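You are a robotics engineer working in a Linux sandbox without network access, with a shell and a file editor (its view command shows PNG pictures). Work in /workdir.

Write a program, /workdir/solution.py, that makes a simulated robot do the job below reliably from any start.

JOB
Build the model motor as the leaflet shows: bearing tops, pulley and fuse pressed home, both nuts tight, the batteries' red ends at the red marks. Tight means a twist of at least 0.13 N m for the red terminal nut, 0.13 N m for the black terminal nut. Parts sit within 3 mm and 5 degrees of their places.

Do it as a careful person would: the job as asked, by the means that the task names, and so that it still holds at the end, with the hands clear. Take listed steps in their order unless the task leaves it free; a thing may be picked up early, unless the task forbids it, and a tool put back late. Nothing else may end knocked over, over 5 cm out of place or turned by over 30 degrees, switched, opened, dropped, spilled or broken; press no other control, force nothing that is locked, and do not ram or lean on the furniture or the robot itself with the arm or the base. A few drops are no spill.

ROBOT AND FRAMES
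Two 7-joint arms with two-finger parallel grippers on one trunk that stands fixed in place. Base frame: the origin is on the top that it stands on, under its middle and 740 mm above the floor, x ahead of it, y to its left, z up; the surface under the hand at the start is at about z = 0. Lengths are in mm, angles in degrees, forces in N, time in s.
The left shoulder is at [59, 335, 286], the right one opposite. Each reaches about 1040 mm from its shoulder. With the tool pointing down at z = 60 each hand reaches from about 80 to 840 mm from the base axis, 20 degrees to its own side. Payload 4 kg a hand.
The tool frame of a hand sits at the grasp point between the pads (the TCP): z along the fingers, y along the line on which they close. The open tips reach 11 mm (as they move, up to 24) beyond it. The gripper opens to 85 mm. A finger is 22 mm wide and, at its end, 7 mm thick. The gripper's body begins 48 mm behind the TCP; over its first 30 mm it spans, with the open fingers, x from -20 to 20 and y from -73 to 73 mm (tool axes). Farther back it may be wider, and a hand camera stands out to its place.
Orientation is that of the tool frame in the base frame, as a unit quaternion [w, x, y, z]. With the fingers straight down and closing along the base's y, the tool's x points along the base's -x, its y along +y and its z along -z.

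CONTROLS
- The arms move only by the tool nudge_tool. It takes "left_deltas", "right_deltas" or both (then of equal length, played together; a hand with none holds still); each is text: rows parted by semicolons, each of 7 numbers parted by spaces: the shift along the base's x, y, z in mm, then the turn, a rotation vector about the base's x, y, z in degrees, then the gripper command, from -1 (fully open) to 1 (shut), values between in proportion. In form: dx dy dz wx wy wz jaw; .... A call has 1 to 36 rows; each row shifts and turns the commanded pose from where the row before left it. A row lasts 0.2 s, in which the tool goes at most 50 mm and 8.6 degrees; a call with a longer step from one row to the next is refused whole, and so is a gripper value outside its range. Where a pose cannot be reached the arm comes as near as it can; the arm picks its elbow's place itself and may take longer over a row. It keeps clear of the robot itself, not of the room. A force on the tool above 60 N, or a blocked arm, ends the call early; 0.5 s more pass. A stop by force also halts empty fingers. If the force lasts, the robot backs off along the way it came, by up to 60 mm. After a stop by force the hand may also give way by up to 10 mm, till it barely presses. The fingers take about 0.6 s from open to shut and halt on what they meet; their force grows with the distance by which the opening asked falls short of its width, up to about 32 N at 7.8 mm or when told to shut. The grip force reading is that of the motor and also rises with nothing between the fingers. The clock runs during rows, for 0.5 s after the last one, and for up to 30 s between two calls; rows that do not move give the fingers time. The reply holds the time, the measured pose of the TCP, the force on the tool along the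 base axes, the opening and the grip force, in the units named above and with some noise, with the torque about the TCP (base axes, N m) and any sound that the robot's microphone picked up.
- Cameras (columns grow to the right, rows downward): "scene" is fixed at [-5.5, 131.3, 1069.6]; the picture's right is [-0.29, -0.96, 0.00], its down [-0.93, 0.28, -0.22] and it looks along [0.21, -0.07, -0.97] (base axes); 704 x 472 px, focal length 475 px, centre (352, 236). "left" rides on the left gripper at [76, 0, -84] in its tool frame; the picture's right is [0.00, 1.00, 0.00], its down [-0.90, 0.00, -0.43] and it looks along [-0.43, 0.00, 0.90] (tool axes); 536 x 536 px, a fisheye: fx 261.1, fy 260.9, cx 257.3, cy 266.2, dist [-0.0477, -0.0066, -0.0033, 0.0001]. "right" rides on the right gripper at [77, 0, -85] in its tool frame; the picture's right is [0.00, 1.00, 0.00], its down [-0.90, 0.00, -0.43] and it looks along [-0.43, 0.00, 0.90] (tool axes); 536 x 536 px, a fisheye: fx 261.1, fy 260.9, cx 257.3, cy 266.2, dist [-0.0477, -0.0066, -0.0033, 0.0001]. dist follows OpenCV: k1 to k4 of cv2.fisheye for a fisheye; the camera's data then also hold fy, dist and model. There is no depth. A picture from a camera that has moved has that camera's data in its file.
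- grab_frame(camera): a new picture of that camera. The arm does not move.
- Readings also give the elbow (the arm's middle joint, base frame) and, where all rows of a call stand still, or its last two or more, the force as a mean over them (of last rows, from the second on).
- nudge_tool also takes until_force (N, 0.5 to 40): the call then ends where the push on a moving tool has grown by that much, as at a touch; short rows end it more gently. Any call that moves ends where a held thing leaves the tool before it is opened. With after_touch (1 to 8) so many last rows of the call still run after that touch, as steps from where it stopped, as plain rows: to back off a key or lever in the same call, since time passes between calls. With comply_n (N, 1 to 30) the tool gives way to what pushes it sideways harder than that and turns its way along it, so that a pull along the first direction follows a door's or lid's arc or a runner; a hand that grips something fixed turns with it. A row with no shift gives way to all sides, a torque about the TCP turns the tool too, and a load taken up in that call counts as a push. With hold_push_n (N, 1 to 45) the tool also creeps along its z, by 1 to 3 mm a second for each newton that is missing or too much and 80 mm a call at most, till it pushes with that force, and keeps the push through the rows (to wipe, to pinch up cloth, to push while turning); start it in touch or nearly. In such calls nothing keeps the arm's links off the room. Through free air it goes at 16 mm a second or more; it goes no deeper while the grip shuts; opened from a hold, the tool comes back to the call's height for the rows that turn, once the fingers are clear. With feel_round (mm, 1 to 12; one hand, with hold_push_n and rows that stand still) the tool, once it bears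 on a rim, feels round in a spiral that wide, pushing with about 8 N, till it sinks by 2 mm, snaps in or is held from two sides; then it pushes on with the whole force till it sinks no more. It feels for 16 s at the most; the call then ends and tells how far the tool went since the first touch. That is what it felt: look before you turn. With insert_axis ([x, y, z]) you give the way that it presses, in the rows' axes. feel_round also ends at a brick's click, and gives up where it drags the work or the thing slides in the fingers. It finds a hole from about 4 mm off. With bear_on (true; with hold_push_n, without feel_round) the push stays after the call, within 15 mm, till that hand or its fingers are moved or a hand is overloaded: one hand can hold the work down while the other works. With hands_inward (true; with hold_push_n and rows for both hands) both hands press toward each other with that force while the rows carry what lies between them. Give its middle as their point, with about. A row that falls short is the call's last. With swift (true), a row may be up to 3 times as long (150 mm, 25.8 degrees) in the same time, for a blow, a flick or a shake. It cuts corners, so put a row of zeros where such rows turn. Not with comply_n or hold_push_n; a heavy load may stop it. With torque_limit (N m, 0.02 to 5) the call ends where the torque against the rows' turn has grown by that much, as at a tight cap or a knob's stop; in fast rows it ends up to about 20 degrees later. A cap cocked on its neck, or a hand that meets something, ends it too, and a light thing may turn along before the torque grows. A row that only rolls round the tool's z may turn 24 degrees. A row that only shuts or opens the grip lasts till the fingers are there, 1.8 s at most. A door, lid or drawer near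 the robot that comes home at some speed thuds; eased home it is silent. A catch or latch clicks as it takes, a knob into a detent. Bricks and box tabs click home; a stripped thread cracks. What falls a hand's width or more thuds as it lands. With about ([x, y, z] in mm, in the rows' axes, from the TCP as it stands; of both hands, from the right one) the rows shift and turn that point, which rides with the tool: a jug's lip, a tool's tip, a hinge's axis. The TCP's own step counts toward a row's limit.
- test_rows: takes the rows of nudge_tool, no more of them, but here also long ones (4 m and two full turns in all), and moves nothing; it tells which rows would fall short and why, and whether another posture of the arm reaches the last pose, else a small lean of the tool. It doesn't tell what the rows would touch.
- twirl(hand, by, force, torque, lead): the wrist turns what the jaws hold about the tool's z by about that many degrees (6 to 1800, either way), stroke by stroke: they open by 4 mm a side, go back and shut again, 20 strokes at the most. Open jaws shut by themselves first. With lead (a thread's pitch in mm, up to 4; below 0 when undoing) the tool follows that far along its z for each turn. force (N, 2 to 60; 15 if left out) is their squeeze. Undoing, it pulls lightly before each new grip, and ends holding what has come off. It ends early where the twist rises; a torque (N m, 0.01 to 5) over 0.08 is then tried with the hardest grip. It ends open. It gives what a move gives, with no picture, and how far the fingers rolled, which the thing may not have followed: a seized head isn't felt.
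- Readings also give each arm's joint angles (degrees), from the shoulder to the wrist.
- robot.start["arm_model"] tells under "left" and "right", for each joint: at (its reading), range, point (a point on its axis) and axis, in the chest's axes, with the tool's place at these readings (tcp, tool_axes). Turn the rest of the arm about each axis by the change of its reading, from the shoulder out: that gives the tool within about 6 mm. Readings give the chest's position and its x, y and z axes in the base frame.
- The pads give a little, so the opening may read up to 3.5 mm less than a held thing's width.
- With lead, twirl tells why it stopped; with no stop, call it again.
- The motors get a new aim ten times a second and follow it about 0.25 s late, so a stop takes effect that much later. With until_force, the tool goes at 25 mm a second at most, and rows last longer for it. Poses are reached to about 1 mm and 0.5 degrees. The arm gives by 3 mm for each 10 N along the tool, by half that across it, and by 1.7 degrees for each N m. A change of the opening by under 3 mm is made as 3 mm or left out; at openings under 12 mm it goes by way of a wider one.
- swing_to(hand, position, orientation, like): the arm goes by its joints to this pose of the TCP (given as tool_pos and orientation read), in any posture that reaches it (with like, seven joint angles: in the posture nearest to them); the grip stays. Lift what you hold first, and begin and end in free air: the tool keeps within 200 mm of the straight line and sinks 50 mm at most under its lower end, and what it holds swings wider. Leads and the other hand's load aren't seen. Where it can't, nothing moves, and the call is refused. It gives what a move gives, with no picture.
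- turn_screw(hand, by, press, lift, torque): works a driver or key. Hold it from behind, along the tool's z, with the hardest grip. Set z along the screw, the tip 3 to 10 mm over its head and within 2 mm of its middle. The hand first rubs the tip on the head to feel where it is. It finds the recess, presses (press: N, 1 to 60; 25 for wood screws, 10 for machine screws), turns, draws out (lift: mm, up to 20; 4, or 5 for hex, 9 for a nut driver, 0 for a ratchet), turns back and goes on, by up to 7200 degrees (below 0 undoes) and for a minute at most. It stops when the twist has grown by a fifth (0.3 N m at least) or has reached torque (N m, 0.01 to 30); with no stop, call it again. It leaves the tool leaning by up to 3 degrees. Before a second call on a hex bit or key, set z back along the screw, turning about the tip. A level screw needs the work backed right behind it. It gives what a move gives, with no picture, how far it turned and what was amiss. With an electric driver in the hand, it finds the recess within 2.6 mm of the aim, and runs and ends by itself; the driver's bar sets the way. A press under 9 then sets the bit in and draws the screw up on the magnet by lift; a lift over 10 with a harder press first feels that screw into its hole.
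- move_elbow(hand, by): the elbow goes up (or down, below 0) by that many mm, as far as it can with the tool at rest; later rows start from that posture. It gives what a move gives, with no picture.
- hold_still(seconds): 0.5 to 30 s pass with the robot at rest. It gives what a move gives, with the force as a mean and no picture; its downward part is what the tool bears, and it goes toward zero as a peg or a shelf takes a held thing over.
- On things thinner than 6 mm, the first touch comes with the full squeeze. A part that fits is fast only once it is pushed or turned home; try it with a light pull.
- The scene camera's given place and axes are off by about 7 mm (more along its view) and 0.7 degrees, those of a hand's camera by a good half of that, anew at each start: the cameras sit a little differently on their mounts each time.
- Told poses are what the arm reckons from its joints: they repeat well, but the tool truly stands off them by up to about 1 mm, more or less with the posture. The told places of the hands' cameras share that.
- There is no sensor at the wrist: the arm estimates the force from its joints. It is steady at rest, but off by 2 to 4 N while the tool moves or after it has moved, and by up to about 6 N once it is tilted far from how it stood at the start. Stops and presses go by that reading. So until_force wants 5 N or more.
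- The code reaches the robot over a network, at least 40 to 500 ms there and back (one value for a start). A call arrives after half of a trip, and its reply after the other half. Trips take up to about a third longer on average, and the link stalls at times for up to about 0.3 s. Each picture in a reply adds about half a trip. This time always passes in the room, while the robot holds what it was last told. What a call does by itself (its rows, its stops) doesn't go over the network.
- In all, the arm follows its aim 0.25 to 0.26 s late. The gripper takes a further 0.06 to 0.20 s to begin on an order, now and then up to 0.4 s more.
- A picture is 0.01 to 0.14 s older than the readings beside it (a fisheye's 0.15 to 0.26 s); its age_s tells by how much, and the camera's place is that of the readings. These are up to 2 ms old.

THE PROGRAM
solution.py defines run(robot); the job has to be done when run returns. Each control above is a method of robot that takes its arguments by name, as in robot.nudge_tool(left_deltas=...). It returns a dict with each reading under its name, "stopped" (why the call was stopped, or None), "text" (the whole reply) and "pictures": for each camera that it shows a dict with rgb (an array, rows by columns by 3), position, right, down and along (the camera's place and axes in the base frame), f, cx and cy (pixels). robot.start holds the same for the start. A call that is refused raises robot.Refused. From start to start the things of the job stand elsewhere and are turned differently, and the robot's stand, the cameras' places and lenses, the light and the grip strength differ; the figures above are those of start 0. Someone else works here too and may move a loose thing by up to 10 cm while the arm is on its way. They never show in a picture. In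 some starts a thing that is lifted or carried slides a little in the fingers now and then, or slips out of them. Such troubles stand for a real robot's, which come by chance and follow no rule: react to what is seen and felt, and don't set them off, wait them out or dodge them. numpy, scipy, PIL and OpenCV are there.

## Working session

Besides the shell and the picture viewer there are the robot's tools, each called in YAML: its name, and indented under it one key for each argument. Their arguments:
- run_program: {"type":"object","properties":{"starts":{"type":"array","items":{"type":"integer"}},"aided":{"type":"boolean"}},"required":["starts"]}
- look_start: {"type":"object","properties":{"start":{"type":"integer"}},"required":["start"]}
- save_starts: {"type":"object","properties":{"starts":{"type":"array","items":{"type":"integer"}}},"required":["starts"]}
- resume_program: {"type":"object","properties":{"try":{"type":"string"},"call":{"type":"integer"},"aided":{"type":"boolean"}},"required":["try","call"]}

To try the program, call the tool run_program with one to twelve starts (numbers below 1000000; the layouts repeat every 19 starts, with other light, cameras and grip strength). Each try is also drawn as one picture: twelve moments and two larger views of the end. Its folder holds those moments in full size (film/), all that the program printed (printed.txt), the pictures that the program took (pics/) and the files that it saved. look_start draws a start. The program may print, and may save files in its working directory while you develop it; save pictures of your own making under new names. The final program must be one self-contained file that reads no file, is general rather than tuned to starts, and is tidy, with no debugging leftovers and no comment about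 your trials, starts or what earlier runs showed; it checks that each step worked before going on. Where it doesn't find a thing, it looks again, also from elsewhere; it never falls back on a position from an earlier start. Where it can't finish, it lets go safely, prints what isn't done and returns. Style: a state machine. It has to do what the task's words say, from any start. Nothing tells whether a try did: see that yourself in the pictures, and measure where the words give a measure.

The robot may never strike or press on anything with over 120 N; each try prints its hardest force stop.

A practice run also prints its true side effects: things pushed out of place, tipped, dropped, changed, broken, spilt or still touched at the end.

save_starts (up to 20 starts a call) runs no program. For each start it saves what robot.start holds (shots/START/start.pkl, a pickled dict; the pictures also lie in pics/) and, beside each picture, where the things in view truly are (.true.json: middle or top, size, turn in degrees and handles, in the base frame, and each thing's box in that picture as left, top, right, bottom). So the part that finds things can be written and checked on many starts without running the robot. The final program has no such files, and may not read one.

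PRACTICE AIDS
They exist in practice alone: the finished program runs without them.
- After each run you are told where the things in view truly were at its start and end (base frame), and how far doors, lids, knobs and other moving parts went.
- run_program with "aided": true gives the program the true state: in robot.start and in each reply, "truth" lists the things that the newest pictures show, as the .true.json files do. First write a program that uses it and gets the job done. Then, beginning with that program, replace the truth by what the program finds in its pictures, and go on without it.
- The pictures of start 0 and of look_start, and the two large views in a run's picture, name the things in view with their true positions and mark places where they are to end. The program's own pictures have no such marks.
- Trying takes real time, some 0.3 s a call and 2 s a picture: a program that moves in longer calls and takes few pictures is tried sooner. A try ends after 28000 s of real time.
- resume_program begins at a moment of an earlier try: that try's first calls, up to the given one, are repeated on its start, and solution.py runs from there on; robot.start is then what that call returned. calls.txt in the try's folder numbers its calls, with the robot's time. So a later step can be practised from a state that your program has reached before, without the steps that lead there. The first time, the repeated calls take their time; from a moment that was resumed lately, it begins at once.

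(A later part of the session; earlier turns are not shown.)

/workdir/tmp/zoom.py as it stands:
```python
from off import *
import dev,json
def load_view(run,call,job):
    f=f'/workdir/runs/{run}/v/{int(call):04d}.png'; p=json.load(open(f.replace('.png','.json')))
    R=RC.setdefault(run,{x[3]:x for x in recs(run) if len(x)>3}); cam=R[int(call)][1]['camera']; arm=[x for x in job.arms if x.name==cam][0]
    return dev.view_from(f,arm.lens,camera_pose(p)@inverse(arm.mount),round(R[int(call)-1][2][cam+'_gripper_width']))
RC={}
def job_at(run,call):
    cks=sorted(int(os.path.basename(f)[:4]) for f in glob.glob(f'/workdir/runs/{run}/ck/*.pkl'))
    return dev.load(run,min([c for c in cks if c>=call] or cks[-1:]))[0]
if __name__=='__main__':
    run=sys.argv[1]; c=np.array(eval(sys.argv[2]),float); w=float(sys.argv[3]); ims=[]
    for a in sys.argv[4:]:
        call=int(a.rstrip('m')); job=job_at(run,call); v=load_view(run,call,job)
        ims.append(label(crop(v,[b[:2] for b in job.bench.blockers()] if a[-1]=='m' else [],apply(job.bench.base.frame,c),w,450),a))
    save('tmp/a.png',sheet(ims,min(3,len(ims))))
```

```bash
cd /workdir && cat sl; ./sl 052_start146 'fuse' | cut -c1-230 | head -150
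```

```text
#!/bin/bash
# sl run step [extra-exclude] : log from the first sight of a step
n=$(grep -m1 "== sight $2" runs/$1/log.txt | sed -E 's/^\[([0-9]+).*/\1/'); ./lg $1 $n 99999 "== (sight|prepare|approach|choose|carry|insert|recover|take)|steady|base 0\.[5-9]|stop |first|stock|T part${3:+|$3}"
822 check black nut [(0.55, 0.1), (0.57, 1.0), (0.57, 1.1), (0.58, 2.3), (0.59, 2.5), (0.56, 1.6), (0.55, 0.7)] [ 0.1 -0. -0. ]
822 colour 416 0.95 0.55
826 refind (0.89, ([435. , 281. , 5.9]), ([1.3, 1.3]), 2.7)
826 plan left 2.84 18.8 27 [0, 0] [ 0. 23.3 -5. ] STAGE
832 refind (0.83, ([434.7, 280.9, 7.7]), ([0.3, 2.9]), 4.1)
832 == pick fuse
836 touched [-0.1 -0.1 2.6] 6.34 5.16
838 closed 18.7 18.8 [ 0.1 -0.1 1.5]
840 grasp 0.94 [-0.01 0.24 0. ]
841 == set_down fuse
845 hold 0.67 0.68 0.46 -0.0
847 set -0.02
855 refind (0.99, ([420.3, -1. , 3.6]), ([0.7, 0.3]), 0.6)
855 plan left 5.24 18.8 33 [52, 38] [ 0. -21.3 21.1] 
863 refind (0.98, ([420.3, -1. , 4.2]), ([1.2, 1.2]), 0.9)
863 == pick fuse
867 touched [-1.6 -0.5 0.3] 6.08 -0.08
869 closed 18.7 18.8 [-0.9 -0.3 -0.4]
871 grasp 0.9 [-0.18 0.24 -0. ]
875 HEARD thud
875 TROUBLE the left arm was stopped (left hand): the held thing left the tool; the commanded pose is now the measured one
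890 search 2.5 [('fuse', 0.58, ([422., 150., 15.]))]
890 search 16.0 [('fuse', 0.58, ([422., 150., 15.]))]
900 search 2.5 [('fuse', 0.51, ([421., 150., 16.]))]
900 search 16.0 [('fuse', 0.51, ([421., 150., 16.]))]
915 refind (0.54, ([421.1, 150.4, 15.3]), ([0.3, 1. ]), 5.9)
915 plan left 1.01 18.8 33 [0, 0] [ 0. 0. -14.9] STAGE
921 refind (0.51, ([421.1, 150.3, 15.2]), ([0.6, 1.1]), 5.6)
921 == pick fuse
925 closed 18.7 18.8 [ 0.7 -0.6 -0.8]
927 grasp 0.57 [-1.01 0.15 -0.01]
928 == set_down fuse
932 hold 0.51 0.37 0.29 0.29 -0.1
934 set -1.02
952 refind (0.55, ([421.8, -3. , 10.1]), ([1.6, 1.4]), 0.5)
952 plan left 1.13 18.8 33 [0, 0] [ 0. -4.7 -14.9] STAGE
958 refind (0.56, ([421.7, -3. , 10.1]), ([0.5, 1.4]), 0.5)
958 == pick fuse
962 closed 18.7 18.8 [ 0.7 -0.4 0.5]
964 grasp 0.5 [-0.36 0.17 -0. ]
965 == set_down fuse
969 hold 0.36 0.29 0.30 0.27 0.25 -0.2
971 set 0.30
989 refind (0.56, ([423.9, -68. , 10.6]), ([1.3, 0.5]), 1.2)
989 plan left 1.01 18.8 33 [0, 0] [ 0. 0. -14.9] STAGE
995 refind (0.56, ([423.9, -68. , 10.6]), ([1.1, 0.8]), 1.2)
995 == pick fuse
999 closed 18.7 18.8 [-0.4 0. 0.5]
1001 grasp 0.51 [-0.35 0.05 -0. ]
1002 == set_down fuse
1006 hold 0.57 0.34 0.21 0.27 0.27 0.1
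1008 set 0.36
1026 refind (0.58, ([419.5, -1.3, 9.8]), ([0.5, 1.6]), 0.3)
1026 plan left 1.01 18.8 33 [0, 0] [ 0. 0. -14.9] STAGE
1032 refind (0.58, ([419.5, -1.3, 9.8]), ([0.3, 1.2]), 0.3)
1032 == pick fuse
1036 closed 18.7 18.8 [-0.5 -0.1 -0.2]
1038 grasp 0.59 [-0.82 0.04 -0. ]
1039 == set_down fuse
1043 hold 0.45 0.31 0.33 0.22 -0.1
1045 set 0.08
1063 refind (0.62, ([422.7, -70.2, 10. ]), ([0.8, 1.5]), 0.5)
1063 plan left 1.01 18.8 33 [0, 0] [ 0. 0. -14.9] STAGE
1069 refind (0.62, ([422.7, -70.2, 10. ]), ([0.5, 1.6]), 0.5)
1069 == pick fuse
1073 closed 18.7 18.8 [0.3 0.4 0.2]
1075 grasp 0.54 [-0.71 -0.01 -0. ]
1076 == set_down fuse
1080 hold 0.43 0.31 0.29 0.26 0.26 -0.2
1082 set -0.26
1100 refind (0.48, ([421.6, -0.2, 10. ]), ([1.4, 2.6]), 0.4)
1100 plan left 1.01 18.8 33 [0, 0] [ 0. -0. -14.9] STAGE
1106 refind (0.48, ([421.4, -0.4, 9.2]), ([0.3, 2.6]), -0.4)
1106 == pick fuse
1110 closed 18.7 18.8 [ 0.1 -0.3 -1. ]
1112 grasp 0.51 [-0.2 0.01 -0. ]
1113 == set_down fuse
1117 hold 0.44 0.32 0.27 0.28 -0.3
1119 set -0.16
1137 refind (0.54, ([423. , -70.2, 10.3]), ([1. , 2.4]), 0.6)
1137 plan left 1.01 18.8 33 [0, 0] [ 0. -0. -14.9] STAGE
1143 refind (0.54, ([423. , -70.2, 10.3]), ([0.7, 2. ]), 0.6)
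1143 == pick fuse
1147 closed 18.7 18.8 [-0.1 -0.7 -0.2]
1149 grasp 0.52 [0.21 0.14 0. ]
1150 == set_down fuse
1155 hold 0.51 0.51 0.23 0.28 0.1
1157 set 0.16
1175 refind (0.63, ([420. , 0.9, 9.8]), ([0.8, 1.5]), 0.2)
1175 plan left 1.01 18.8 33 [0, 0] [ 0. 0. -14.9] STAGE
1181 refind (0.56, ([420.1, 0.8, 9.7]), ([0.2, 1.6]), 0.1)
1181 == pick fuse
1185 closed 18.7 18.8 [ 0.2 -0.3 -0.1]
1187 grasp 0.47 [ 0.18 -0.04 0. ]
1188 == set_down fuse
1192 hold 0.44 0.30 0.26 0.25 0.21 -0.2
1194 set 0.00
1212 refind (0.6, ([422.6, -64. , 9.9]), ([0.8, 0.8]), 0.4)
1212 plan left 1.01 18.8 33 [0, 0] [ 0. -0. -14.9] STAGE
1218 refind (0.6, ([422.6, -64. , 9.9]), ([0.3, 0.5]), 0.4)
1218 == pick fuse
1222 closed 18.7 18.8 [-1.2 0.5 -0. ]
1224 grasp 0.5 [-1.06 0.05 -0. ]
1225 == set_down fuse
1229 hold 0.45 0.32 0.34 0.26 0.27 -0.1
1231 set 0.03
1249 refind (0.58, ([419.6, 4.7, 9.9]), ([1.7, 1.5]), 0.3)
1249 plan left 1.01 18.8 33 [0, 0] [ 0. -0. -14.9] STAGE
1255 refind (0.58, ([419.6, 4.7, 9.9]), ([0.4, 1.6]), 0.3)
1255 == pick fuse
1259 closed 18.7 18.8 [-0.2 0.3 -0.1]
1261 grasp 0.55 [-0.68 0.23 -0. ]
1262 == set_down fuse
1267 hold 0.37 0.39 0.27 0.27 0.0
1269 set -0.05
1287 refind (0.64, ([423.4, -63.6, 10.3]), ([1.3, 2.1]), 0.6)
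1287 TROUBLE no grasp is good enough
1302 refind (0.64, ([423.5, -63.7, 10.4]), ([0.8, 1.9]), 0.7)
1302 TROUBLE no grasp is good enough
1318 refind (0.63, ([423.4, -63.6, 10.3]), ([0.8, 2. ]), 0.6)
1318 TROUBLE no grasp is good enough
1333 refind (0.63, ([423.4, -63.5, 10.2]), ([0.6, 1.8]), 0.5)
1333 TROUBLE no grasp is good enough
1348 refind (0.67, ([423.4, -63.8, 10.5]), ([1. , 1.6]), 0.9)
1348 TROUBLE no grasp is good enough
1363 refind (0.65, ([423.4, -63.7, 9.6]), ([0.1, 1.1]), 0.1)
1363 TROUBLE no grasp is good enough
1378 refind (0.64, ([423.6, -63.7, 10.1]), ([0.7, 2.9]), 0.3)
1378 TROUBLE no grasp is good enough
1393 refind (0.62, ([423.6, -63.8, 10.2]), ([0.7, 1.2]), 0.6)
1393 TROUBLE no grasp is good enough
1408 refind (0.65, ([423.5, -63.6, 10.3]), ([0.9, 2. ]), 0.6)
1408 TROUBLE no grasp is good enough
1408 == finish fuse
```

```bash
cd /workdir && cat tmp/zw.py | head -40; ./py tmp/zw.py 70 052_start146:863:420,-1,5 052_start146:871:420,-1,5 052_start146:915:421,150,12 052_start146:921:421,150,12 052_start146:952:422,-3,10 052_start146:958:422,-3,10 052_start146:989:423,-68,10 052_start146:995:423,-68,10
```

```text
# zoom at world points: run:call:x,y,z ... first arg width
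from off import *
sys.path.insert(0,'/workdir/tmp')
from zoom import load_view,job_at
w=float(sys.argv[1]); ims=[]
for a in sys.argv[2:]:
    run,call,c=a.split(':'); m=call[-1]=='m'; call=int(call.rstrip('m')); job=job_at(run,call); v=load_view(run,call,job)
    ims.append(label(crop(v,[b[:2] for b in job.bench.blockers()] if m else [],np.array(eval(c),float),w,360),a[4:]))
save('tmp/a.png',sheet(ims,min(4,len(ims))))
```

```bash
cd /workdir && cat src/e_kit.py
```

```text
# ---------------------------------------------------------------------------
# The kit: its parts, how they may lie and be held, and the steps of the leaflet
# ---------------------------------------------------------------------------

TABLE, TRAY, PLATE = 0.0, 5.0, 14.0
FLOOR = (TABLE + TRAY) / 2
AXIS_Y, AXIS_Z = 26.0, 57.7
BOTH = (-1, 1)

UPRIGHT = np.eye(3)
ON_FACE, ON_EDGE, ON_HEAD = turn(EY, 90), turn(EX, 90), turn(EX, 180)
HALF_TURNS = [UPRIGHT, turn(EZ, 180)]
FLIPS = HALF_TURNS + [turn(EX, 180), turn(EY, 180)]


# The pads close along one axis on the box between the x, y and z bounds, all taken in the axes of basis;
# toll is an extra cost for a grip that hides the part from the hand's camera.
Grip = namedtuple("Grip", "axis x y z basis toll", defaults=(UPRIGHT, 0.0))


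class Kind:
    """A kind of part.

    grips: the places where the pads may close on it; rests: the ways in which it may lie;
    alike: turns about its middle that leave it the same; round_axis: the axis about which any turn
    leaves it the same; stands: the rests in which it may be set down to be taken from above;
    rigour: over 1 for a kind that is easily confused with other things, as a bearing top is with a label."""

    def __init__(self, name, colour, solids, grips, rests, alike=(UPRIGHT,), round_axis=None, spacing=1.2,
                 stands=(UPRIGHT,), rigour=1.0):
        self.name, self.colour, self.shape, self.rigour = name, colour, Shape(solids, spacing), rigour
        self.grips = [Grip(*grip) for grip in grips]
        self.rests, self.round_axis, self.stands = rests, round_axis, list(stands)
        self.waist = min(min(self.shape.high - self.shape.low) / 2, 16)
        middle = pose(self.shape.middle)
        self.alike = [middle @ pose(rotation=r) @ inverse(middle) for r in alike]

    @cached_property
    def lies(self):
        """For each rest, frames turned all ways about the vertical, the coloured faces over the origin."""
        step = min(np.degrees(3 * self.shape.spacing / self.shape.radius), 10)
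        anchor = self.shape.skin[0][self.shape.skin[2] == self.colour].mean(0)
        lies = []
        for rest in self.rests:
            first = self.resting(rest, (0, 0, 0))
            first = shifted(first, -apply(first, anchor) * (1, 1, 0))
            same = [gap(self.nearest(pose(rotation=turn(EZ, a)) @ first, first), first)[1] < 1 for a in (90, 180)]
            span = 1 if same[0] else 180 if same[1] else 360
            lies.append([pose(rotation=turn(EZ, yaw)) @ first for yaw in ticks(0, span, step)])
        return lies

    def spins(self, frame):
        """The frame turned about the part's round axis, if it has one; a lying part keeps y near level."""
        if self.round_axis is None:
            return [frame]
        axis, angles = frame[:3, :3] @ self.round_axis, range(0, 360, 15)
        if abs(axis[2]) < 0.9:
            frame = self.spun(frame, np.cross(EZ, axis))
            angles = [a + b for a in (0, 180) for b in (0, 4, -4, 8, -8, 15, -15, 24, -24)]
        return [frame @ pose(rotation=turn(self.round_axis, angle)) for angle in angles]

    def variants(self, frame):
        """All frames that describe the part standing at this frame."""
        return [spin for a in self.alike for spin in self.spins(frame @ a)]

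    def spun(self, frame, y):
        """The frame turned about the round axis till its y axis is nearest to y."""
        local = y @ frame[:3, :3]
        angle = np.degrees(np.arctan2(np.cross(EY, local) @ self.round_axis, local[1]))
        return frame @ pose(rotation=turn(self.round_axis, angle))

    def nearest(self, frame, goal):
        """Of all frames that describe the part standing at frame, the one most like goal."""
        frames = [frame @ a for a in self.alike]
        if self.round_axis is not None:
            frames = [self.spun(f, goal[:3, 1]) for f in frames]
        return min(frames, key=lambda f: gap(f, goal)[1])

    def steadied(self, frame, most=12):
        """The frame with its lean taken out, or None if the part leans by more than most."""
        lean = frame[2, :3]
        if self.round_axis is not None and abs(lean @ self.round_axis) < 0.7:
            upward = unit(lean - self.round_axis * (lean @ self.round_axis))
        else:
            upward = np.round(0.7 * lean)
        if not upward.any() or slope(lean, upward) > most:
            return None
        middle = pose(self.shape.middle)
        return frame @ middle @ twist(np.r_[0, 0, 0, np.cross(upward, lean)]) @ inverse(middle)

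    def foot(self, frame):
        """The height of the part's lowest point."""
        return float((self.shape.cloud @ frame[2, :3]).min() + frame[2, 3])

    def resting(self, rotation, position):
        """The frame of the part with its middle over a position and its lowest point on it."""
        drop = self.foot(pose(rotation=rotation))
        return pose(np.array(position, float) - [*(rotation @ self.shape.middle)[:2], drop], rotation)


def yoke_side(s):
    return ([Box((-19.8, 19.8), (35.5 * s, 38.2 * s), (0, 45), "steel"),
             Box((-17.8, 17.8), (22.5 * s, 33.5 * s), (3.2, 28.5), "dark")]
            + walls((0, 28 * s), (35.6, 11), 1.7, (3.2, 37.8), "dark"))


def magnet(name, colour):
    bounds = (-17, 17), (-5, 5), (0, 30)
    return Kind(name, colour, [Box(*bounds, colour)], [(1, *bounds), (0, *bounds)],
                [UPRIGHT, ON_EDGE, ON_FACE], FLIPS)


def nut(name, colour):
    return Kind(name, colour,
                [Cylinder(2, (0, 3.2), 6, colour), Cylinder(2, (3.2, 14.4), 9.3, colour),
                 disc((0, 0, 14.4), 2.6, EZ, "hole"), disc((0, 0, 0), 2.6, -EZ, "hole")],
                [(1, (0, 0), (-9.3, 9.3), (3.2, 14.4))],
                [UPRIGHT, ON_FACE, turn(EY, 45), turn(EY, 135), ON_HEAD], round_axis=EZ, spacing=1.0,
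                stands=[UPRIGHT, ON_FACE])


def corner_grip(angle):
    """A grip across a diagonal of the fuse, to get it out of a narrow place."""
    basis = turn(EY, -angle)
    x, _, z = (np.array([(9.4 * np.sign(angle), 0, 12.2), (-7.3 * np.sign(angle), 0, -6.6)]) @ basis).T
    return 0, sorted(x), (-1.5, 1.5), (z.mean() - 0.5, z.mean() + 0.5), basis


BASE = Kind(
    "base", "cream",
    [Box((-107.5, 107.5), (-74.5, 74.5), (0, PLATE), "cream", 8)]
    + walls((-24, AXIS_Y), (41, 78), 2.4, (PLATE, 18), "cream")
    + [wall for s in BOTH for wall in walls((62 * s, AXIS_Y), (10.8, 24.8), 2.7, (PLATE, 23), "cream")]
    + [wall for y in (62, -10) for wall in walls((32, y), (17, 17), 2.4, (PLATE, 18), "cream")]
    + [Cylinder(2, (PLATE, 67), 2.3, "metal", (32, y, 0)) for y in (62, -10)]
    + [wall for x in (-68, -6) for wall in walls((x, -52), (52.4, 28), 2.4, (PLATE, 22.6), "dark")]
    + [Box((x - 26.2, x + 26.2), (-66, -38), (PLATE, PLATE + 0.3), "dark") for x in (-68, -6)]
    + walls((56, -52), (15.6, 4.2), 2.5, (PLATE, 21.7), "dark")
    + [disc((52, 62, PLATE), 4.8, EZ, "red"), disc((52, -10, PLATE), 4.8, EZ, "dark")],
    [], [UPRIGHT], spacing=2.5)
YOKE = Kind("yoke", "steel", [Box((-19.8, 19.8), (-35.5, 35.5), (0, 3.2), "steel")] + yoke_side(1) + yoke_side(-1),
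            [(1, (-20, 20), (-38.3, 38.3), (0, 45)), (1, (-19, 19), (20.8, 38.3), (3, 38)),
             (0, (-19.8, 19.8), (21, 38), (3, 38))],
            [UPRIGHT, ON_FACE, ON_EDGE, ON_HEAD], HALF_TURNS, spacing=1.8, stands=[UPRIGHT, ON_FACE])
RED_MAGNET, BLUE_MAGNET = magnet("red magnet", "red"), magnet("blue magnet", "blue")
POST = Kind("bearing post", "blue",
            [Box((-5, 5), (-12, 12), (0, 9.2), "blue"), Box((-7, 7), (-16, 16), (9.2, 40.3), "blue")]
            + [Box((-7, 7), (3.2 * s, 16 * s), (40.3, 47), "blue") for s in BOTH]
            + [Cylinder(2, (47, 52.8), 2.1, "blue", (0, 10 * s, 0)) for s in BOTH],
            [(axis, (-7, 7), (-16, 16), (9.2, 47)) for axis in (0, 1)],
            [UPRIGHT, ON_FACE, ON_EDGE], HALF_TURNS)
ARMATURE = Kind("armature", "copper",
                [Cylinder(0, (-47, 110), 2.8, "metal"), Cylinder(0, (-18, 18), 18.9, "core"),
                 Cylinder(0, (-22, 22), 13.5, "copper"), Cylinder(0, (22, 46.2), 3.9, "sleeve"),
                 Cylinder(0, (46.2, 66.2), 7.9, "copper"), Cylinder(0, (-28, -25), 6, "white"),
                 Cylinder(0, (73.5, 76.5), 6, "white"), Cylinder(0, (94.5, 96.5), 5, "metal")],
                [(1, (46.2, 66.2), (-7.9, 7.9), (0, 0))],
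                [UPRIGHT, turn(EY, 8)], round_axis=EX, spacing=1.5)
TOP = Kind("bearing top", "white",
           [Box((-6.5, 6.5), (-16.3, 16.3), (0, 12), "white", 4.7)]
           + [disc((0, 10 * s, 6 + 6 * t), 2.25, t * EZ, "hole") for s in BOTH for t in BOTH],
           [(1, (-2, 2), (-16.3, 16.3), (0, 12)), (0, (-6.5, 6.5), (-11, 11), (0, 12))],
           [UPRIGHT, ON_FACE], FLIPS, spacing=1.0, rigour=1.35)
PULLEY = Kind("pulley", "orange",
              [Cylinder(2, (0, 3.5), 16, "orange"), Cylinder(2, (3.5, 9.7), 13, "orange"),
               Cylinder(2, (9.7, 13.2), 16, "orange"), disc((0, 0, 13.2), 3.4, EZ, "hole"),
               disc((0, 0, 0), 3.4, -EZ, "hole")],
              [(1, (0, 0), (-16, 16), (0, 13.2))], [UPRIGHT, ON_FACE], [UPRIGHT, ON_HEAD], EZ,
              stands=[ON_FACE])
HOLDER = Kind("brush holder", "brown",
              walls((0, 0), (5.8, 5.8), 5.1, (0, 48), "brown")
              + [Box((-4, 4), (8, 19.8), (39.5, 47.3), "brass"), Box((-3, 3), (19.8, 27), (40.5, 46.6), "dark")],
              [(0, (-8, 8), (-8, 8), (0, 48)), (1, (-8, 8), (-8, 8), (0, 38))],
              [UPRIGHT, ON_FACE, ON_FACE.T, ON_EDGE, turn(EX, -65), ON_HEAD], stands=[UPRIGHT, ON_FACE])
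RED_NUT, BLACK_NUT = nut("red nut", "red"), nut("black nut", "dark")
FUSE = Kind("fuse", "yellow",
            [Box((-9.4, 9.4), (-3, 3), (0, 12.2), "yellow"), Box((-7.3, 7.3), (-1.5, 1.5), (-6.6, 0), "metal")],
            [(axis, (-9.4, 9.4), (-3, 3), (0, 12.2), UPRIGHT, 2.5 * axis) for axis in (0, 1)]
            + [(2, (-7.3, 7.3), (-2, 2), (-6.6, 12.2))] + [corner_grip(s * a) for a in (30, 48, 66) for s in BOTH],
            [ON_EDGE, UPRIGHT, ON_HEAD, ON_FACE], HALF_TURNS, spacing=0.8, stands=[UPRIGHT, ON_EDGE])
BATTERY = Kind("battery", "green",
               [Cylinder(0, (-23.4, 11.3), 12.9, "green"), Cylinder(0, (11.3, 23.4), 12.9, "red"),
                Cylinder(0, (23.4, 25.8), 2.5, "metal")],
               [(1, (-23, 23), (-13, 13), (0, 0))], [UPRIGHT, ON_FACE.T], round_axis=EX, spacing=1.5)

# From the commutator's rear end to the outer face of a pulley that is home.
HUB_SPAN = 63.9

# The two stands that hold the armature in its tray, in the frame of the armature lying on them.
STANDS = Shape([Box((x - 4, x + 4), (-15, 15), (-24, 5), "dark") for x in (-36, 86)])

# seat: the part's frame on the base; depth: how far it slides in, along way; host: the step whose
# part takes it; finish: what is still to be done once it is there; drop: how far short of its
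# seat it is let go.
Step = namedtuple("Step", "name kind seat depth host finish way drop", defaults=(None, None, -EZ, 0.0))

STEPS = [
    Step("yoke", YOKE, pose((-24, AXIS_Y, PLATE)), 4.0),
    Step("red magnet", RED_MAGNET, pose((-24, AXIS_Y + 28, 42.7)), 9.3, "yoke"),
    Step("blue magnet", BLUE_MAGNET, pose((-24, AXIS_Y - 28, 42.7)), 9.3, "yoke"),
    Step("rear post", POST, pose((-62, AXIS_Y, 14.3)), 9.0),
    Step("front post", POST, pose((62, AXIS_Y, 14.3)), 9.0),
    Step("armature", ARMATURE, pose((-24.2, AXIS_Y, AXIS_Z)), 6.5),
    Step("rear bearing top", TOP, pose((-62, AXIS_Y, 61.5)), 6.0, "rear post", "press"),
    Step("front bearing top", TOP, pose((62, AXIS_Y, 61.5)), 6.0, "front post", "press"),
    Step("pulley", PULLEY, pose((72.5, AXIS_Y, AXIS_Z), ON_FACE), 13.0, "armature", "pinch", -EX, 1.5),
    Step("red side brush holder", HOLDER, pose((32, 62, PLATE), turn(EZ, 180)), 53.0),
    Step("black side brush holder", HOLDER, pose((32, -10, PLATE)), 53.0),
    Step("red nut", RED_NUT, pose((32, 62, 62)), 5.0, None, "tighten"),
    Step("black nut", BLACK_NUT, pose((32, -10, 62)), 5.0, None, "tighten"),
    Step("fuse", FUSE, pose((56, -52, 21.7)), 6.6, None, "press"),
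    Step("rear battery", BATTERY, pose((-68.6, -52, 27.2)), 8.4, drop=2.0),
    Step("front battery", BATTERY, pose((-6.6, -52, 27.2)), 8.4, drop=2.0),
]
STEP = {step.name: step for step in STEPS}
```

```bash
cd /workdir && cat src/j_grasp.py
```

```text
# ---------------------------------------------------------------------------
# Choosing a grasp that suits both the place where a part lies and the place where it goes
# ---------------------------------------------------------------------------

# A bearing is one orientation of the tool in a part's frame, with many places for the TCP.
Bearing = namedtuple("Bearing", "rotation width places costs")
Stand = namedtuple("Stand", "frame opening joints")
Plan = namedtuple("Plan", "cost arm grasp width pick place")

HOVER, STEEPEST, AMPLE = 45.0, 68.0, 6.0


def clearances(rotation, places, width, points):
    """The hand's distance from the points, up to AMPLE, for TCP places in the plane between its pads."""
    local, shifts = (points - places[0]) @ rotation, (places - places[0]) @ rotation
    x, y, z = local[:, 0], np.abs(local[:, 1]), local[:, 2]
    (x0, _, z0), (x1, _, z1) = shifts.min(0) - AMPLE, shifts.max(0) + AMPLE
    least = np.full(len(places), AMPLE)
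    for low, high in hand_boxes(round(2 * width) / 2):
        near = ((z < high[2] + z1) & (z > low[2] + z0) & (y > low[1] - AMPLE) & (y < high[1] + AMPLE)
                & (x < high[0] + x1) & (x > low[0] + x0))
        if near.any():
            middle, half = (low + high) / 2, (high - low) / 2
            out = np.maximum(np.abs(x[near] - middle[0] - shifts[:, :1]) - half[0],
                             np.abs(z[near] - middle[2] - shifts[:, 2:]) - half[2])
            least = np.minimum(least, np.maximum(out, np.abs(y[near] - middle[1]) - half[1]).min(1))
    return least


@lru_cache(None)
def bearings(kind):
    """The ways to hold a part, costed by how firm each is."""
    found = []
    for (axis, *bounds, basis, toll), sign, angle in itertools.product(kind.grips, BOTH, np.arange(0, 360, 7.5)):
        (low, high), centre = np.array(bounds, float).T, kind.shape.skin[0].mean(0) @ basis
        middle, width = (low + high) / 2, high[axis] - low[axis]
        face = np.array(list(itertools.product(
            *([middle[k]] if k == axis else ticks(low[k], high[k], (high - low).max() / 20) for k in range(3)))))
        y = sign * np.eye(3)[axis]
        rotation = axes(y, turn(y, angle) @ np.roll(y, 1))
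        x, _, z = ((face - middle) @ rotation).T
        offset, depth = (a.reshape(-1, 1) for a in np.meshgrid(
            np.linspace(-1, 1, 17) * (x.max() + 7), np.geomspace(2.6, min(np.ptp(z) + 8, 22), 16)))
        inside = np.minimum(PAD_HALF_WIDTH - np.abs(x - offset), z.min() + depth - z)
        share = (inside > 0) / np.maximum((inside > 0).sum(1, keepdims=True), 1)
        touch = share @ face
        spread = np.sqrt(np.maximum(share @ (face ** 2).sum(1) - (touch ** 2).sum(1), 0))
        deepest = ((z.min() + depth - z) * (inside > 0)).max(1)
        costs = ((2.5 + 0.12 * np.linalg.norm((touch - centre)[:, :2], axis=1)) / (spread + 0.5)
                 + 0.025 * np.abs(share @ x - offset[:, 0]) + np.maximum(6 - inside.max(1), 0) / 8
                 + 1.5 * np.maximum(1 - deepest / 16, 0) ** 2 + 0.002 * depth[:, 0] + max(width - 60, 0) / 40)
        places = middle + np.hstack([offset, 0 * offset, z.min() + depth - fingertip(width)]) @ rotation.T
        rotation, places = basis @ rotation, places @ basis.T
        usable = (inside.max(1) > 2) & (clearances(rotation, places, width + 2, kind.shape.cloud) > 0)
        if usable.any():
            found.append(Bearing(rotation, width, places[usable], costs[usable] + toll))
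    return found


class Station:
    """One end of a carry: the frames that the part may have there, and what is in the way.

    path lists where the open hand is on its way there, each as a distance back along its fingers
    and a shift; coaxial asks for a tool that stands on the part's upright axis."""

    def __init__(self, room, frames, floor, points, clutter, plays, path, coaxial=False):
        self.room, self.frames, self.floor, self.coaxial = room, np.array(frames), floor, coaxial
        self.points, self.clutter, self.plays, self.path = points, clutter, plays, path

    def leaning(self, bearing):
        """For each frame, a cost for a tool that does not point straight down; inf if it leans too far."""
        camera_side, closing, fingers = (self.frames[:, 2, :3] @ bearing.rotation).T
        lean = np.degrees(np.arccos(np.clip(-fingers, -1, 1)))
        cost = 0.8 * (lean / 45) ** 2 + lean / 300 + 4 * np.abs(closing) + 0.3 * np.maximum(-camera_side, 0)
        return np.where((lean < (3 if self.coaxial else STEEPEST)) & (np.abs(closing) < 0.45), cost, np.inf)

    def nearness(self, frame, bearing):
        """For each place of a bearing, a cost for nearness to other things, and the best opening."""
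        rotation, places = frame[:3, :3] @ bearing.rotation, apply(frame, bearing.places)
        lowest = (hand_corners(bearing.width) @ rotation[2]).min() + places[:, 2] - self.floor
        usable = (lowest > 0.6) & ((np.hypot(*bearing.places[:, :2].T) < 0.5) | (not self.coaxial))
        shut = clearances(rotation, places, bearing.width, self.points)
        swept = np.vstack([self.points] + [self.points + back * rotation[:, 2] - shift for back, shift in self.path])
        openings, costs = np.minimum(bearing.width + np.array(self.plays), FULL_OPENING), []
        for rank, opening in enumerate(openings):
            clear = np.minimum(shut, clearances(rotation, places, opening, swept))
            low = np.minimum(*(clearances(rotation, places, w, self.clutter) for w in (bearing.width, opening)))
            cost = (1.2 * (1 - clear / AMPLE) ** 2 + 1.5 * np.clip(1 - low / 2, 0, 2.5)
                    + 0.1 * np.maximum(2.5 - lowest, 0) + 0.15 * rank)
            costs.append(np.where(usable & (clear > 0.6), cost, np.inf))
        return np.min(costs, 0), openings[np.argmin(costs, 0)]

    def stands(self, bearing, arms, limit):
        """For each arm: the least cost at each place of a bearing, and the stand that gives it."""
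        leaning = self.leaning(bearing)
        frames, leaning = self.frames[leaning < limit], leaning[leaning < limit]
        tools = frames @ pose(bearing.places[bearing.costs.argmin()], bearing.rotation)
        known, result = {}, {}
        for arm in arms if len(frames) else []:
            joints, strain = self.room.postures(arm, tools)
            least = leaning + 0.5 * strain
            costs, stands = np.full(len(bearing.costs), np.inf), np.full(len(bearing.costs), None)
            for i in np.argsort(least):
                if least[i] >= min(limit, (costs + bearing.costs - bearing.costs.min()).min() + 0.2):
                    break
                if i not in known:
                    known[i] = self.nearness(frames[i], bearing)
                for k in np.flatnonzero(least[i] + known[i][0] < costs):
                    costs[k], stands[k] = least[i] + known[i][0][k], Stand(frames[i], known[i][1][k], joints[i])
            if np.isfinite(costs).any():
                result[arm] = costs, stands
        return result


def plan_carry(kind, source, target, arms, limit=np.inf):
    """The cheapest plan to take a part from one station to another, or None."""
    options = [(b.costs.min(), source.leaning(b).min(), target.leaning(b).min(), b) for b in bearings(kind)]
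    best = None
    for hold, lean_here, lean_there, bearing in sorted(options, key=lambda option: sum(option[:3])):
        if hold + lean_here + lean_there >= limit:
            break
        there = target.stands(bearing, arms, limit - hold - lean_here)
        for arm, (costs, picks) in source.stands(bearing, list(there), limit - hold - lean_there).items():
            total = bearing.costs + costs + there[arm][0]
            k = total.argmin()
            grasp, ends = pose(bearing.places[k], bearing.rotation), (picks[k], there[arm][1][k])
            if total[k] < limit and all(source.room.can_back(arm, end.joints, end.frame @ grasp, back)
                                        for end, back in zip(ends, (HOVER, 15))):
                best, limit = Plan(total[k], arm, grasp, bearing.width, *ends), total[k] - 0.02
    return best


def pick_station(bench, part, clutter=NOTHING):
    """Where a part lies: the hand comes straight down, then along its fingers."""
    path = [(HOVER / 2, 0), (HOVER, 0), (HOVER, 30 * EZ)]
    return Station(bench.room, part.kind.variants(part.frame), max(part.kind.foot(part.frame), 0),
                   np.vstack([bench.obstacles(part.middle, 230, part), part.bumps]), clutter, (14, 8), path)


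def seat_station(bench, step, part):
    """Where a part goes on the motor: it comes along the step's way, and the hand leaves backward."""
    way, goal = bench.way(step), bench.goal(step)
    path = [(25, 0), (0, -(step.depth + 8) * way)]
    return Station(bench.room, step.kind.spins(shifted(goal, -step.drop * way)), 2.0,
                   bench.obstacles(goal[:3, 3], 230, part), NOTHING, (7,), path, step.finish == "tighten")


def table_station(bench, part, frames, floor=0.5):
    """A free spot where a part may be set down in one of the given frames."""
    spot = apply(frames[0], part.kind.shape.middle)
    return Station(bench.room, frames, floor, bench.obstacles(spot, 230, part), NOTHING, (10,), [(HOVER, 0)])


def lying(kind, rest, spot):
    """The frames of a part that rests on a spot, turned any way."""
    frames = []
    for alike in kind.alike:
        if all(slope((rest @ alike[:3, :3])[2], frame[2, :3]) > 1 for frame in frames):
            frames += [kind.resting(turn(EZ, yaw) @ rest, spot) @ alike for yaw in range(0, 360, 15)]
    return frames


def layings(bench, part):
    """Lists of frames for a part on free spots: as it may be stood, and as it lies now."""
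    kind, square = part.kind, part.kind.steadied(part.frame, 40)
    rests = list(kind.stands)
    if square is not None and all(gap(kind.nearest(frame, square), square)[1] > 20
                                  for rest in rests for frame in lying(kind, rest, (0, 0, 0))):
        rests.append(square[:3, :3])
    return [lying(kind, rest, spot) for rest, spot in itertools.product(rests, bench.free_spots(part))]


def stops(bench, part, target, limit):
    """Stations on the table from which a part can be carried to a target, with the cost of that."""
    kind = part.kind
    for frames in layings(bench, part):
        for _ in range(2):
            plan = frames and plan_carry(kind, table_station(bench, part, frames), target, bench.room.arms, limit)
            if not plan:
                break
            apart = np.array([gap(kind.nearest(frame, plan.pick.frame), plan.pick.frame)[1] for frame in frames])
            trace('stop', np.round(frames[0][2, :3]), np.round(frames[0][:2, 3]), round(plan.cost, 2))
            yield plan.cost, table_station(bench, part, list(itertools.compress(frames, apart < 5)))
            frames = list(itertools.compress(frames, apart > 20))


def plan_route(bench, part, source, seat, toll):
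    """The first carry on a part's cheapest way to its seat, and whether it ends there.

    The part may be set down on the table up to twice, at a toll, to be taken anew. If even so
    there is no way, any carry to a free spot will do for a start."""
    def risk(cost):
        return share * cost + 1.5 * max(cost - 5.5, 0)

    targets, best, least = [(0.0, seat)], None, np.inf
    for share, enough in ((1.0, 3.2), (0.6, 5.6), (0.6, np.inf)):
        for ahead, target in targets:
            plan = plan_carry(part.kind, source, target, bench.room.arms, (least - ahead) / share)
            trace('first', round(ahead, 2), plan and round(plan.cost, 2))
            if plan is not None and ahead + risk(plan.cost) < least:
                best, least = (plan, target is seat), ahead + risk(plan.cost) - 0.1
        if least < np.inf and best[0].cost < enough or enough == np.inf:
            break
        targets = sorted(((ahead + risk(cost) + toll, stop) for ahead, target in targets[:1]
                          for cost, stop in stops(bench, part, target, (least - ahead - toll - 0.3) / share)),
                         key=lambda entry: entry[0])
    if least < np.inf:
        return best
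    plans = (plan_carry(part.kind, source, table_station(bench, part, frames), bench.room.arms)
             for frames in layings(bench, part))
    return next(filter(None, plans), None), False
```

View /workdir/tmp/a.png

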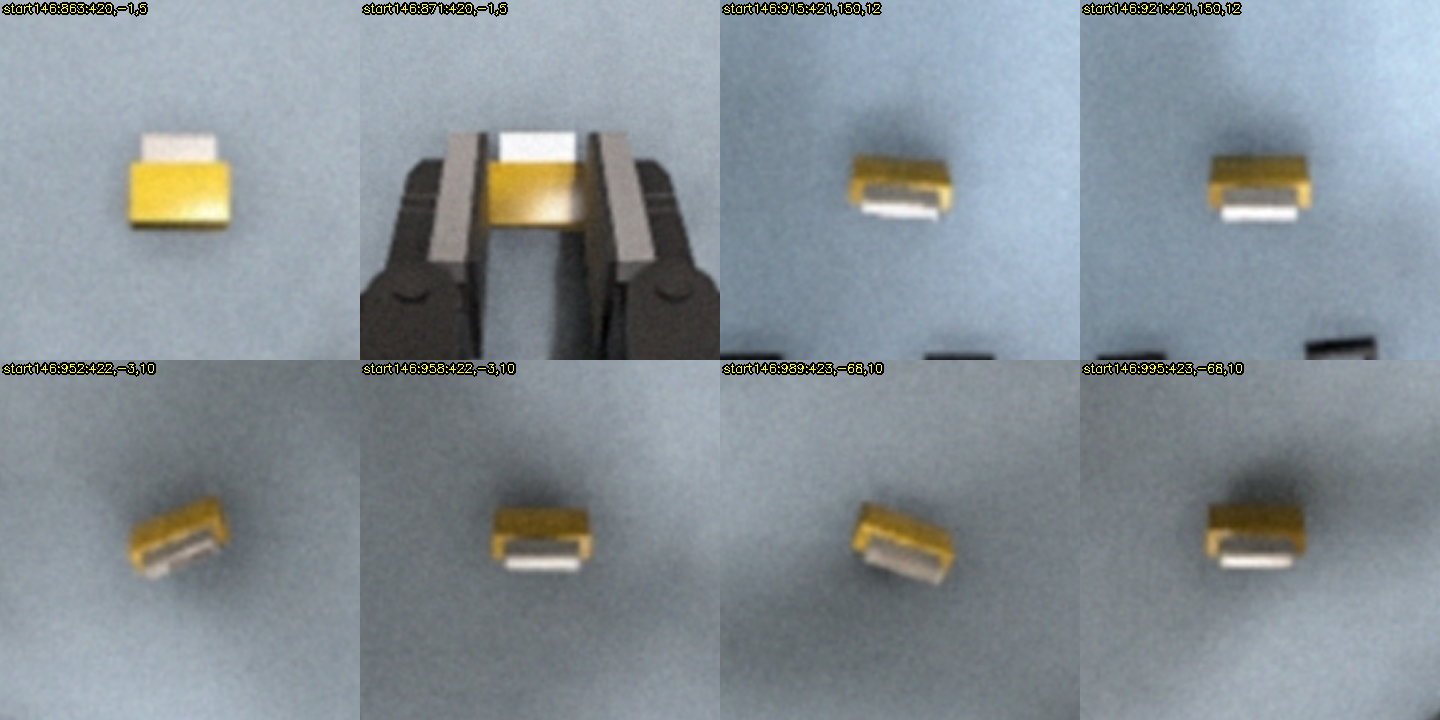

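```bash
cd /workdir && ./lg 052_start146 850 1035 "steady|base 0" | cut -c1-200 | grep -E "stop|first|plan|refind"
```

```text
855 refind (0.99, ([420.3, -1. , 3.6]), ([0.7, 0.3]), 0.6)
855 first 0.0 5.24
855 stop [0. 0. 1.] [423. -73.] 1.27
855 stop [0. 0. 1.] [423. -73.] 1.27
855 stop [0. 0. 1.] [156. 59.] 1.45
855 stop [0. 0. 1.] [156. 59.] 1.47
855 stop [0. 0. 1.] [144. -88.] 1.27
855 stop [0. 0. 1.] [144. -88.] 1.27
855 first 3.07 None
855 first 3.07 None
855 first 3.07 None
855 first 3.07 None
855 first 3.25 None
855 first 3.27 None
855 plan left 5.24 18.8 33 [52, 38] [ 0. -21.3 21.1] 
863 refind (0.98, ([420.3, -1. , 4.2]), ([1.2, 1.2]), 0.9)
875 TROUBLE the left arm was stopped (left hand): the held thing left the tool; the commanded pose is now the measured one
915 refind (0.54, ([421.1, 150.4, 15.3]), ([0.3, 1. ]), 5.9)
915 first 0.0 None
915 stop [0. 0. 1.] [420. -1.] 1.27
915 stop [0. 0. 1.] [420. -1.] 1.27
915 stop [0. 0. 1.] [ 423. -133.] 1.27
915 stop [0. 0. 1.] [ 423. -133.] 1.27
915 stop [0. 0. 1.] [156. 59.] 1.45
915 stop [0. 0. 1.] [156. 59.] 1.47
915 stop [0. 1. 0.] [420. 2.] 5.36
915 stop [0. 1. 0.] [420. 2.] 5.59
915 stop [0. 1. 0.] [ 423. -130.] 5.71
915 stop [0. 1. 0.] [ 423. -130.] 7.0
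915 stop [0. 1. 0.] [156. 62.] 5.2
915 stop [0. 1. 0.] [156. 62.] 5.24
915 first 2.07 None
915 first 2.07 None
915 first 2.07 None
915 first 2.07 None
915 first 2.25 None
915 first 2.27 None
915 first 6.0 None
915 first 6.04 None
915 first 6.16 None
915 first 6.53 None
915 first 6.82 None
915 first 10.05 None
915 stop [0. 0. 1.] [420. -1.] 0.61
915 stop [0. 0. 1.] [420. -1.] 0.61
915 stop [0. 0. 1.] [ 423. -133.] 0.61
915 stop [0. 0. 1.] [ 423. -133.] 0.61
915 stop [0. 0. 1.] [156. 59.] 0.61
915 stop [0. 0. 1.] [156. 59.] 0.61
915 stop [0. 1. 0.] [420. 2.] 4.84
915 stop [0. 1. 0.] [420. 2.] 5.35
915 stop [0. 1. 0.] [ 423. -130.] 5.46
915 stop [0. 1. 0.] [ 423. -130.] 5.58
915 stop [0. 1. 0.] [156. 62.] 4.92
915 stop [0. 1. 0.] [156. 62.] 5.0
915 first 3.23 None
915 first 3.23 None
915 first 3.23 None
915 first 3.23 None
915 first 3.23 None
915 first 3.23 None
915 first 5.77 None
915 first 5.82 None
915 first 5.87 None
915 first 6.08 None
915 first 6.14 None
915 first 6.34 None
915 plan left 1.01 18.8 33 [0, 0] [ 0. 0. -14.9] STAGE
921 refind (0.51, ([421.1, 150.3, 15.2]), ([0.6, 1.1]), 5.6)
952 refind (0.55, ([421.8, -3. , 10.1]), ([1.6, 1.4]), 0.5)
952 first 0.0 None
952 stop [0. 0. 1.] [423. -67.] 1.27
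952 stop [0. 0. 1.] [423. -67.] 1.27
952 stop [0. 0. 1.] [156. 59.] 1.45
952 stop [0. 0. 1.] [156. 59.] 1.47
952 stop [0. 0. 1.] [144. -88.] 1.27
952 stop [0. 0. 1.] [144. -88.] 1.27
952 stop [0. 1. 0.] [423. -64.] 5.21
952 stop [0. 1. 0.] [423. -64.] 5.67
952 stop [0. 1. 0.] [156. 62.] 5.2
952 stop [0. 1. 0.] [156. 62.] 5.24
952 stop [0. 1. 0.] [144. -85.] 5.54
952 stop [0. 1. 0.] [144. -85.] 5.57
952 first 3.07 None
952 first 3.07 None
952 first 3.07 None
952 first 3.07 None
952 first 3.25 None
952 first 3.27 None
952 first 7.0 None
952 first 7.01 None
952 first 7.04 None
952 first 7.4 None
952 first 7.48 None
952 first 7.74 None
952 stop [0. 0. 1.] [423. -67.] 0.61
952 stop [0. 0. 1.] [423. -67.] 0.61
952 stop [0. 0. 1.] [156. 59.] 0.61
952 stop [0. 0. 1.] [156. 59.] 0.61
952 stop [0. 0. 1.] [144. -88.] 0.61
952 stop [0. 0. 1.] [144. -88.] 0.61
952 first 5.23 None
952 first 5.23 None
952 first 5.23 None
952 first 5.23 None
952 first 5.23 None
952 first 5.23 None
952 plan left 1.13 18.8 33 [0, 0] [ 0. -4.7 -14.9] STAGE
958 refind (0.56, ([421.7, -3. , 10.1]), ([0.5, 1.4]), 0.5)
989 refind (0.56, ([423.9, -68. , 10.6]), ([1.3, 0.5]), 1.2)
989 first 0.0 None
989 stop [0. 0. 1.] [420. -1.] 1.27
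989 stop [0. 0. 1.] [420. -1.] 1.27
989 stop [0. 0. 1.] [ 426. -136.] 1.27
989 stop [0. 0. 1.] [ 426. -136.] 1.27
989 stop [0. 0. 1.] [156. 59.] 1.45
989 stop [0. 0. 1.] [156. 59.] 1.47
989 stop [0. 1. 0.] [420. 2.] 5.36
989 stop [0. 1. 0.] [420. 2.] 5.59
989 stop [0. 1. 0.] [ 426. -133.] 5.61
989 stop [0. 1. 0.] [ 426. -133.] 6.82
989 stop [0. 1. 0.] [156. 62.] 5.2
989 stop [0. 1. 0.] [156. 62.] 5.24
989 first 4.07 None
989 first 4.07 None
989 first 4.07 None
989 first 4.07 None
989 first 4.25 None
989 first 4.27 None
989 first 8.0 None
989 first 8.04 None
989 first 8.16 None
989 first 8.53 None
989 first 8.58 None
989 first 11.61 None
989 stop [0. 0. 1.] [420. -1.] 0.61
989 stop [0. 0. 1.] [420. -1.] 0.61
989 stop [0. 0. 1.] [ 426. -136.] 0.61
989 stop [0. 0. 1.] [ 426. -136.] 0.61
989 stop [0. 0. 1.] [156. 59.] 0.61
989 stop [0. 0. 1.] [156. 59.] 0.61
989 stop [0. 1. 0.] [420. 2.] 4.84
989 stop [0. 1. 0.] [420. 2.] 5.35
989 stop [0. 1. 0.] [ 426. -133.] 5.12
989 stop [0. 1. 0.] [ 426. -133.] 5.61
989 stop [0. 1. 0.] [156. 62.] 4.92
989 stop [0. 1. 0.] [156. 62.] 5.0
989 first 7.23 None
989 first 7.23 None
989 first 7.23 None
989 first 7.23 None
989 first 7.23 None
989 first 7.23 None
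989 first 9.77 None
989 first 9.82 None
989 first 9.87 None
989 first 9.94 None
989 first 10.08 None
989 first 10.39 None
989 plan left 1.01 18.8 33 [0, 0] [ 0. 0. -14.9] STAGE
995 refind (0.56, ([423.9, -68. , 10.6]), ([1.1, 0.8]), 1.2)
1026 refind (0.58, ([419.5, -1.3, 9.8]), ([0.5, 1.6]), 0.3)
1026 first 0.0 None
1026 stop [0. 0. 1.] [423. -70.] 1.27
1026 stop [0. 0. 1.] [423. -70.] 1.27
1026 stop [0. 0. 1.] [156. 59.] 1.45
1026 stop [0. 0. 1.] [156. 59.] 1.47
1026 stop [0. 0. 1.] [144. -88.] 1.27
1026 stop [0. 0. 1.] [144. -88.] 1.27
1026 stop [0. 1. 0.] [423. -67.] 5.4
1026 stop [0. 1. 0.] [423. -67.] 5.68
1026 stop [0. 1. 0.] [156. 62.] 5.2
1026 stop [0. 1. 0.] [156. 62.] 5.24
1026 stop [0. 1. 0.] [144. -85.] 5.54
1026 stop [0. 1. 0.] [144. -85.] 5.57
1026 first 5.07 None
1026 first 5.07 None
1026 first 5.07 None
1026 first 5.07 None
1026 first 5.25 None
1026 first 5.27 None
1026 first 9.0 None
1026 first 9.04 None
1026 first 9.2 None
1026 first 9.4 None
1026 first 9.48 None
1026 first 9.75 None
1026 stop [0. 0. 1.] [423. -70.] 0.61
1026 stop [0. 0. 1.] [423. -70.] 0.61
1026 stop [0. 0. 1.] [156. 59.] 0.61
1026 stop [0. 0. 1.] [156. 59.] 0.61
1026 stop [0. 0. 1.] [144. -88.] 0.61
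1026 stop [0. 0. 1.] [144. -88.] 0.61
1026 first 9.23 None
1026 first 9.23 None
1026 first 9.23 None
1026 first 9.23 None
1026 first 9.23 None
1026 first 9.23 None
1026 plan left 1.01 18.8 33 [0, 0] [ 0. 0. -14.9] STAGE
1032 refind (0.58, ([419.5, -1.3, 9.8]), ([0.3, 1.2]), 0.3)
```

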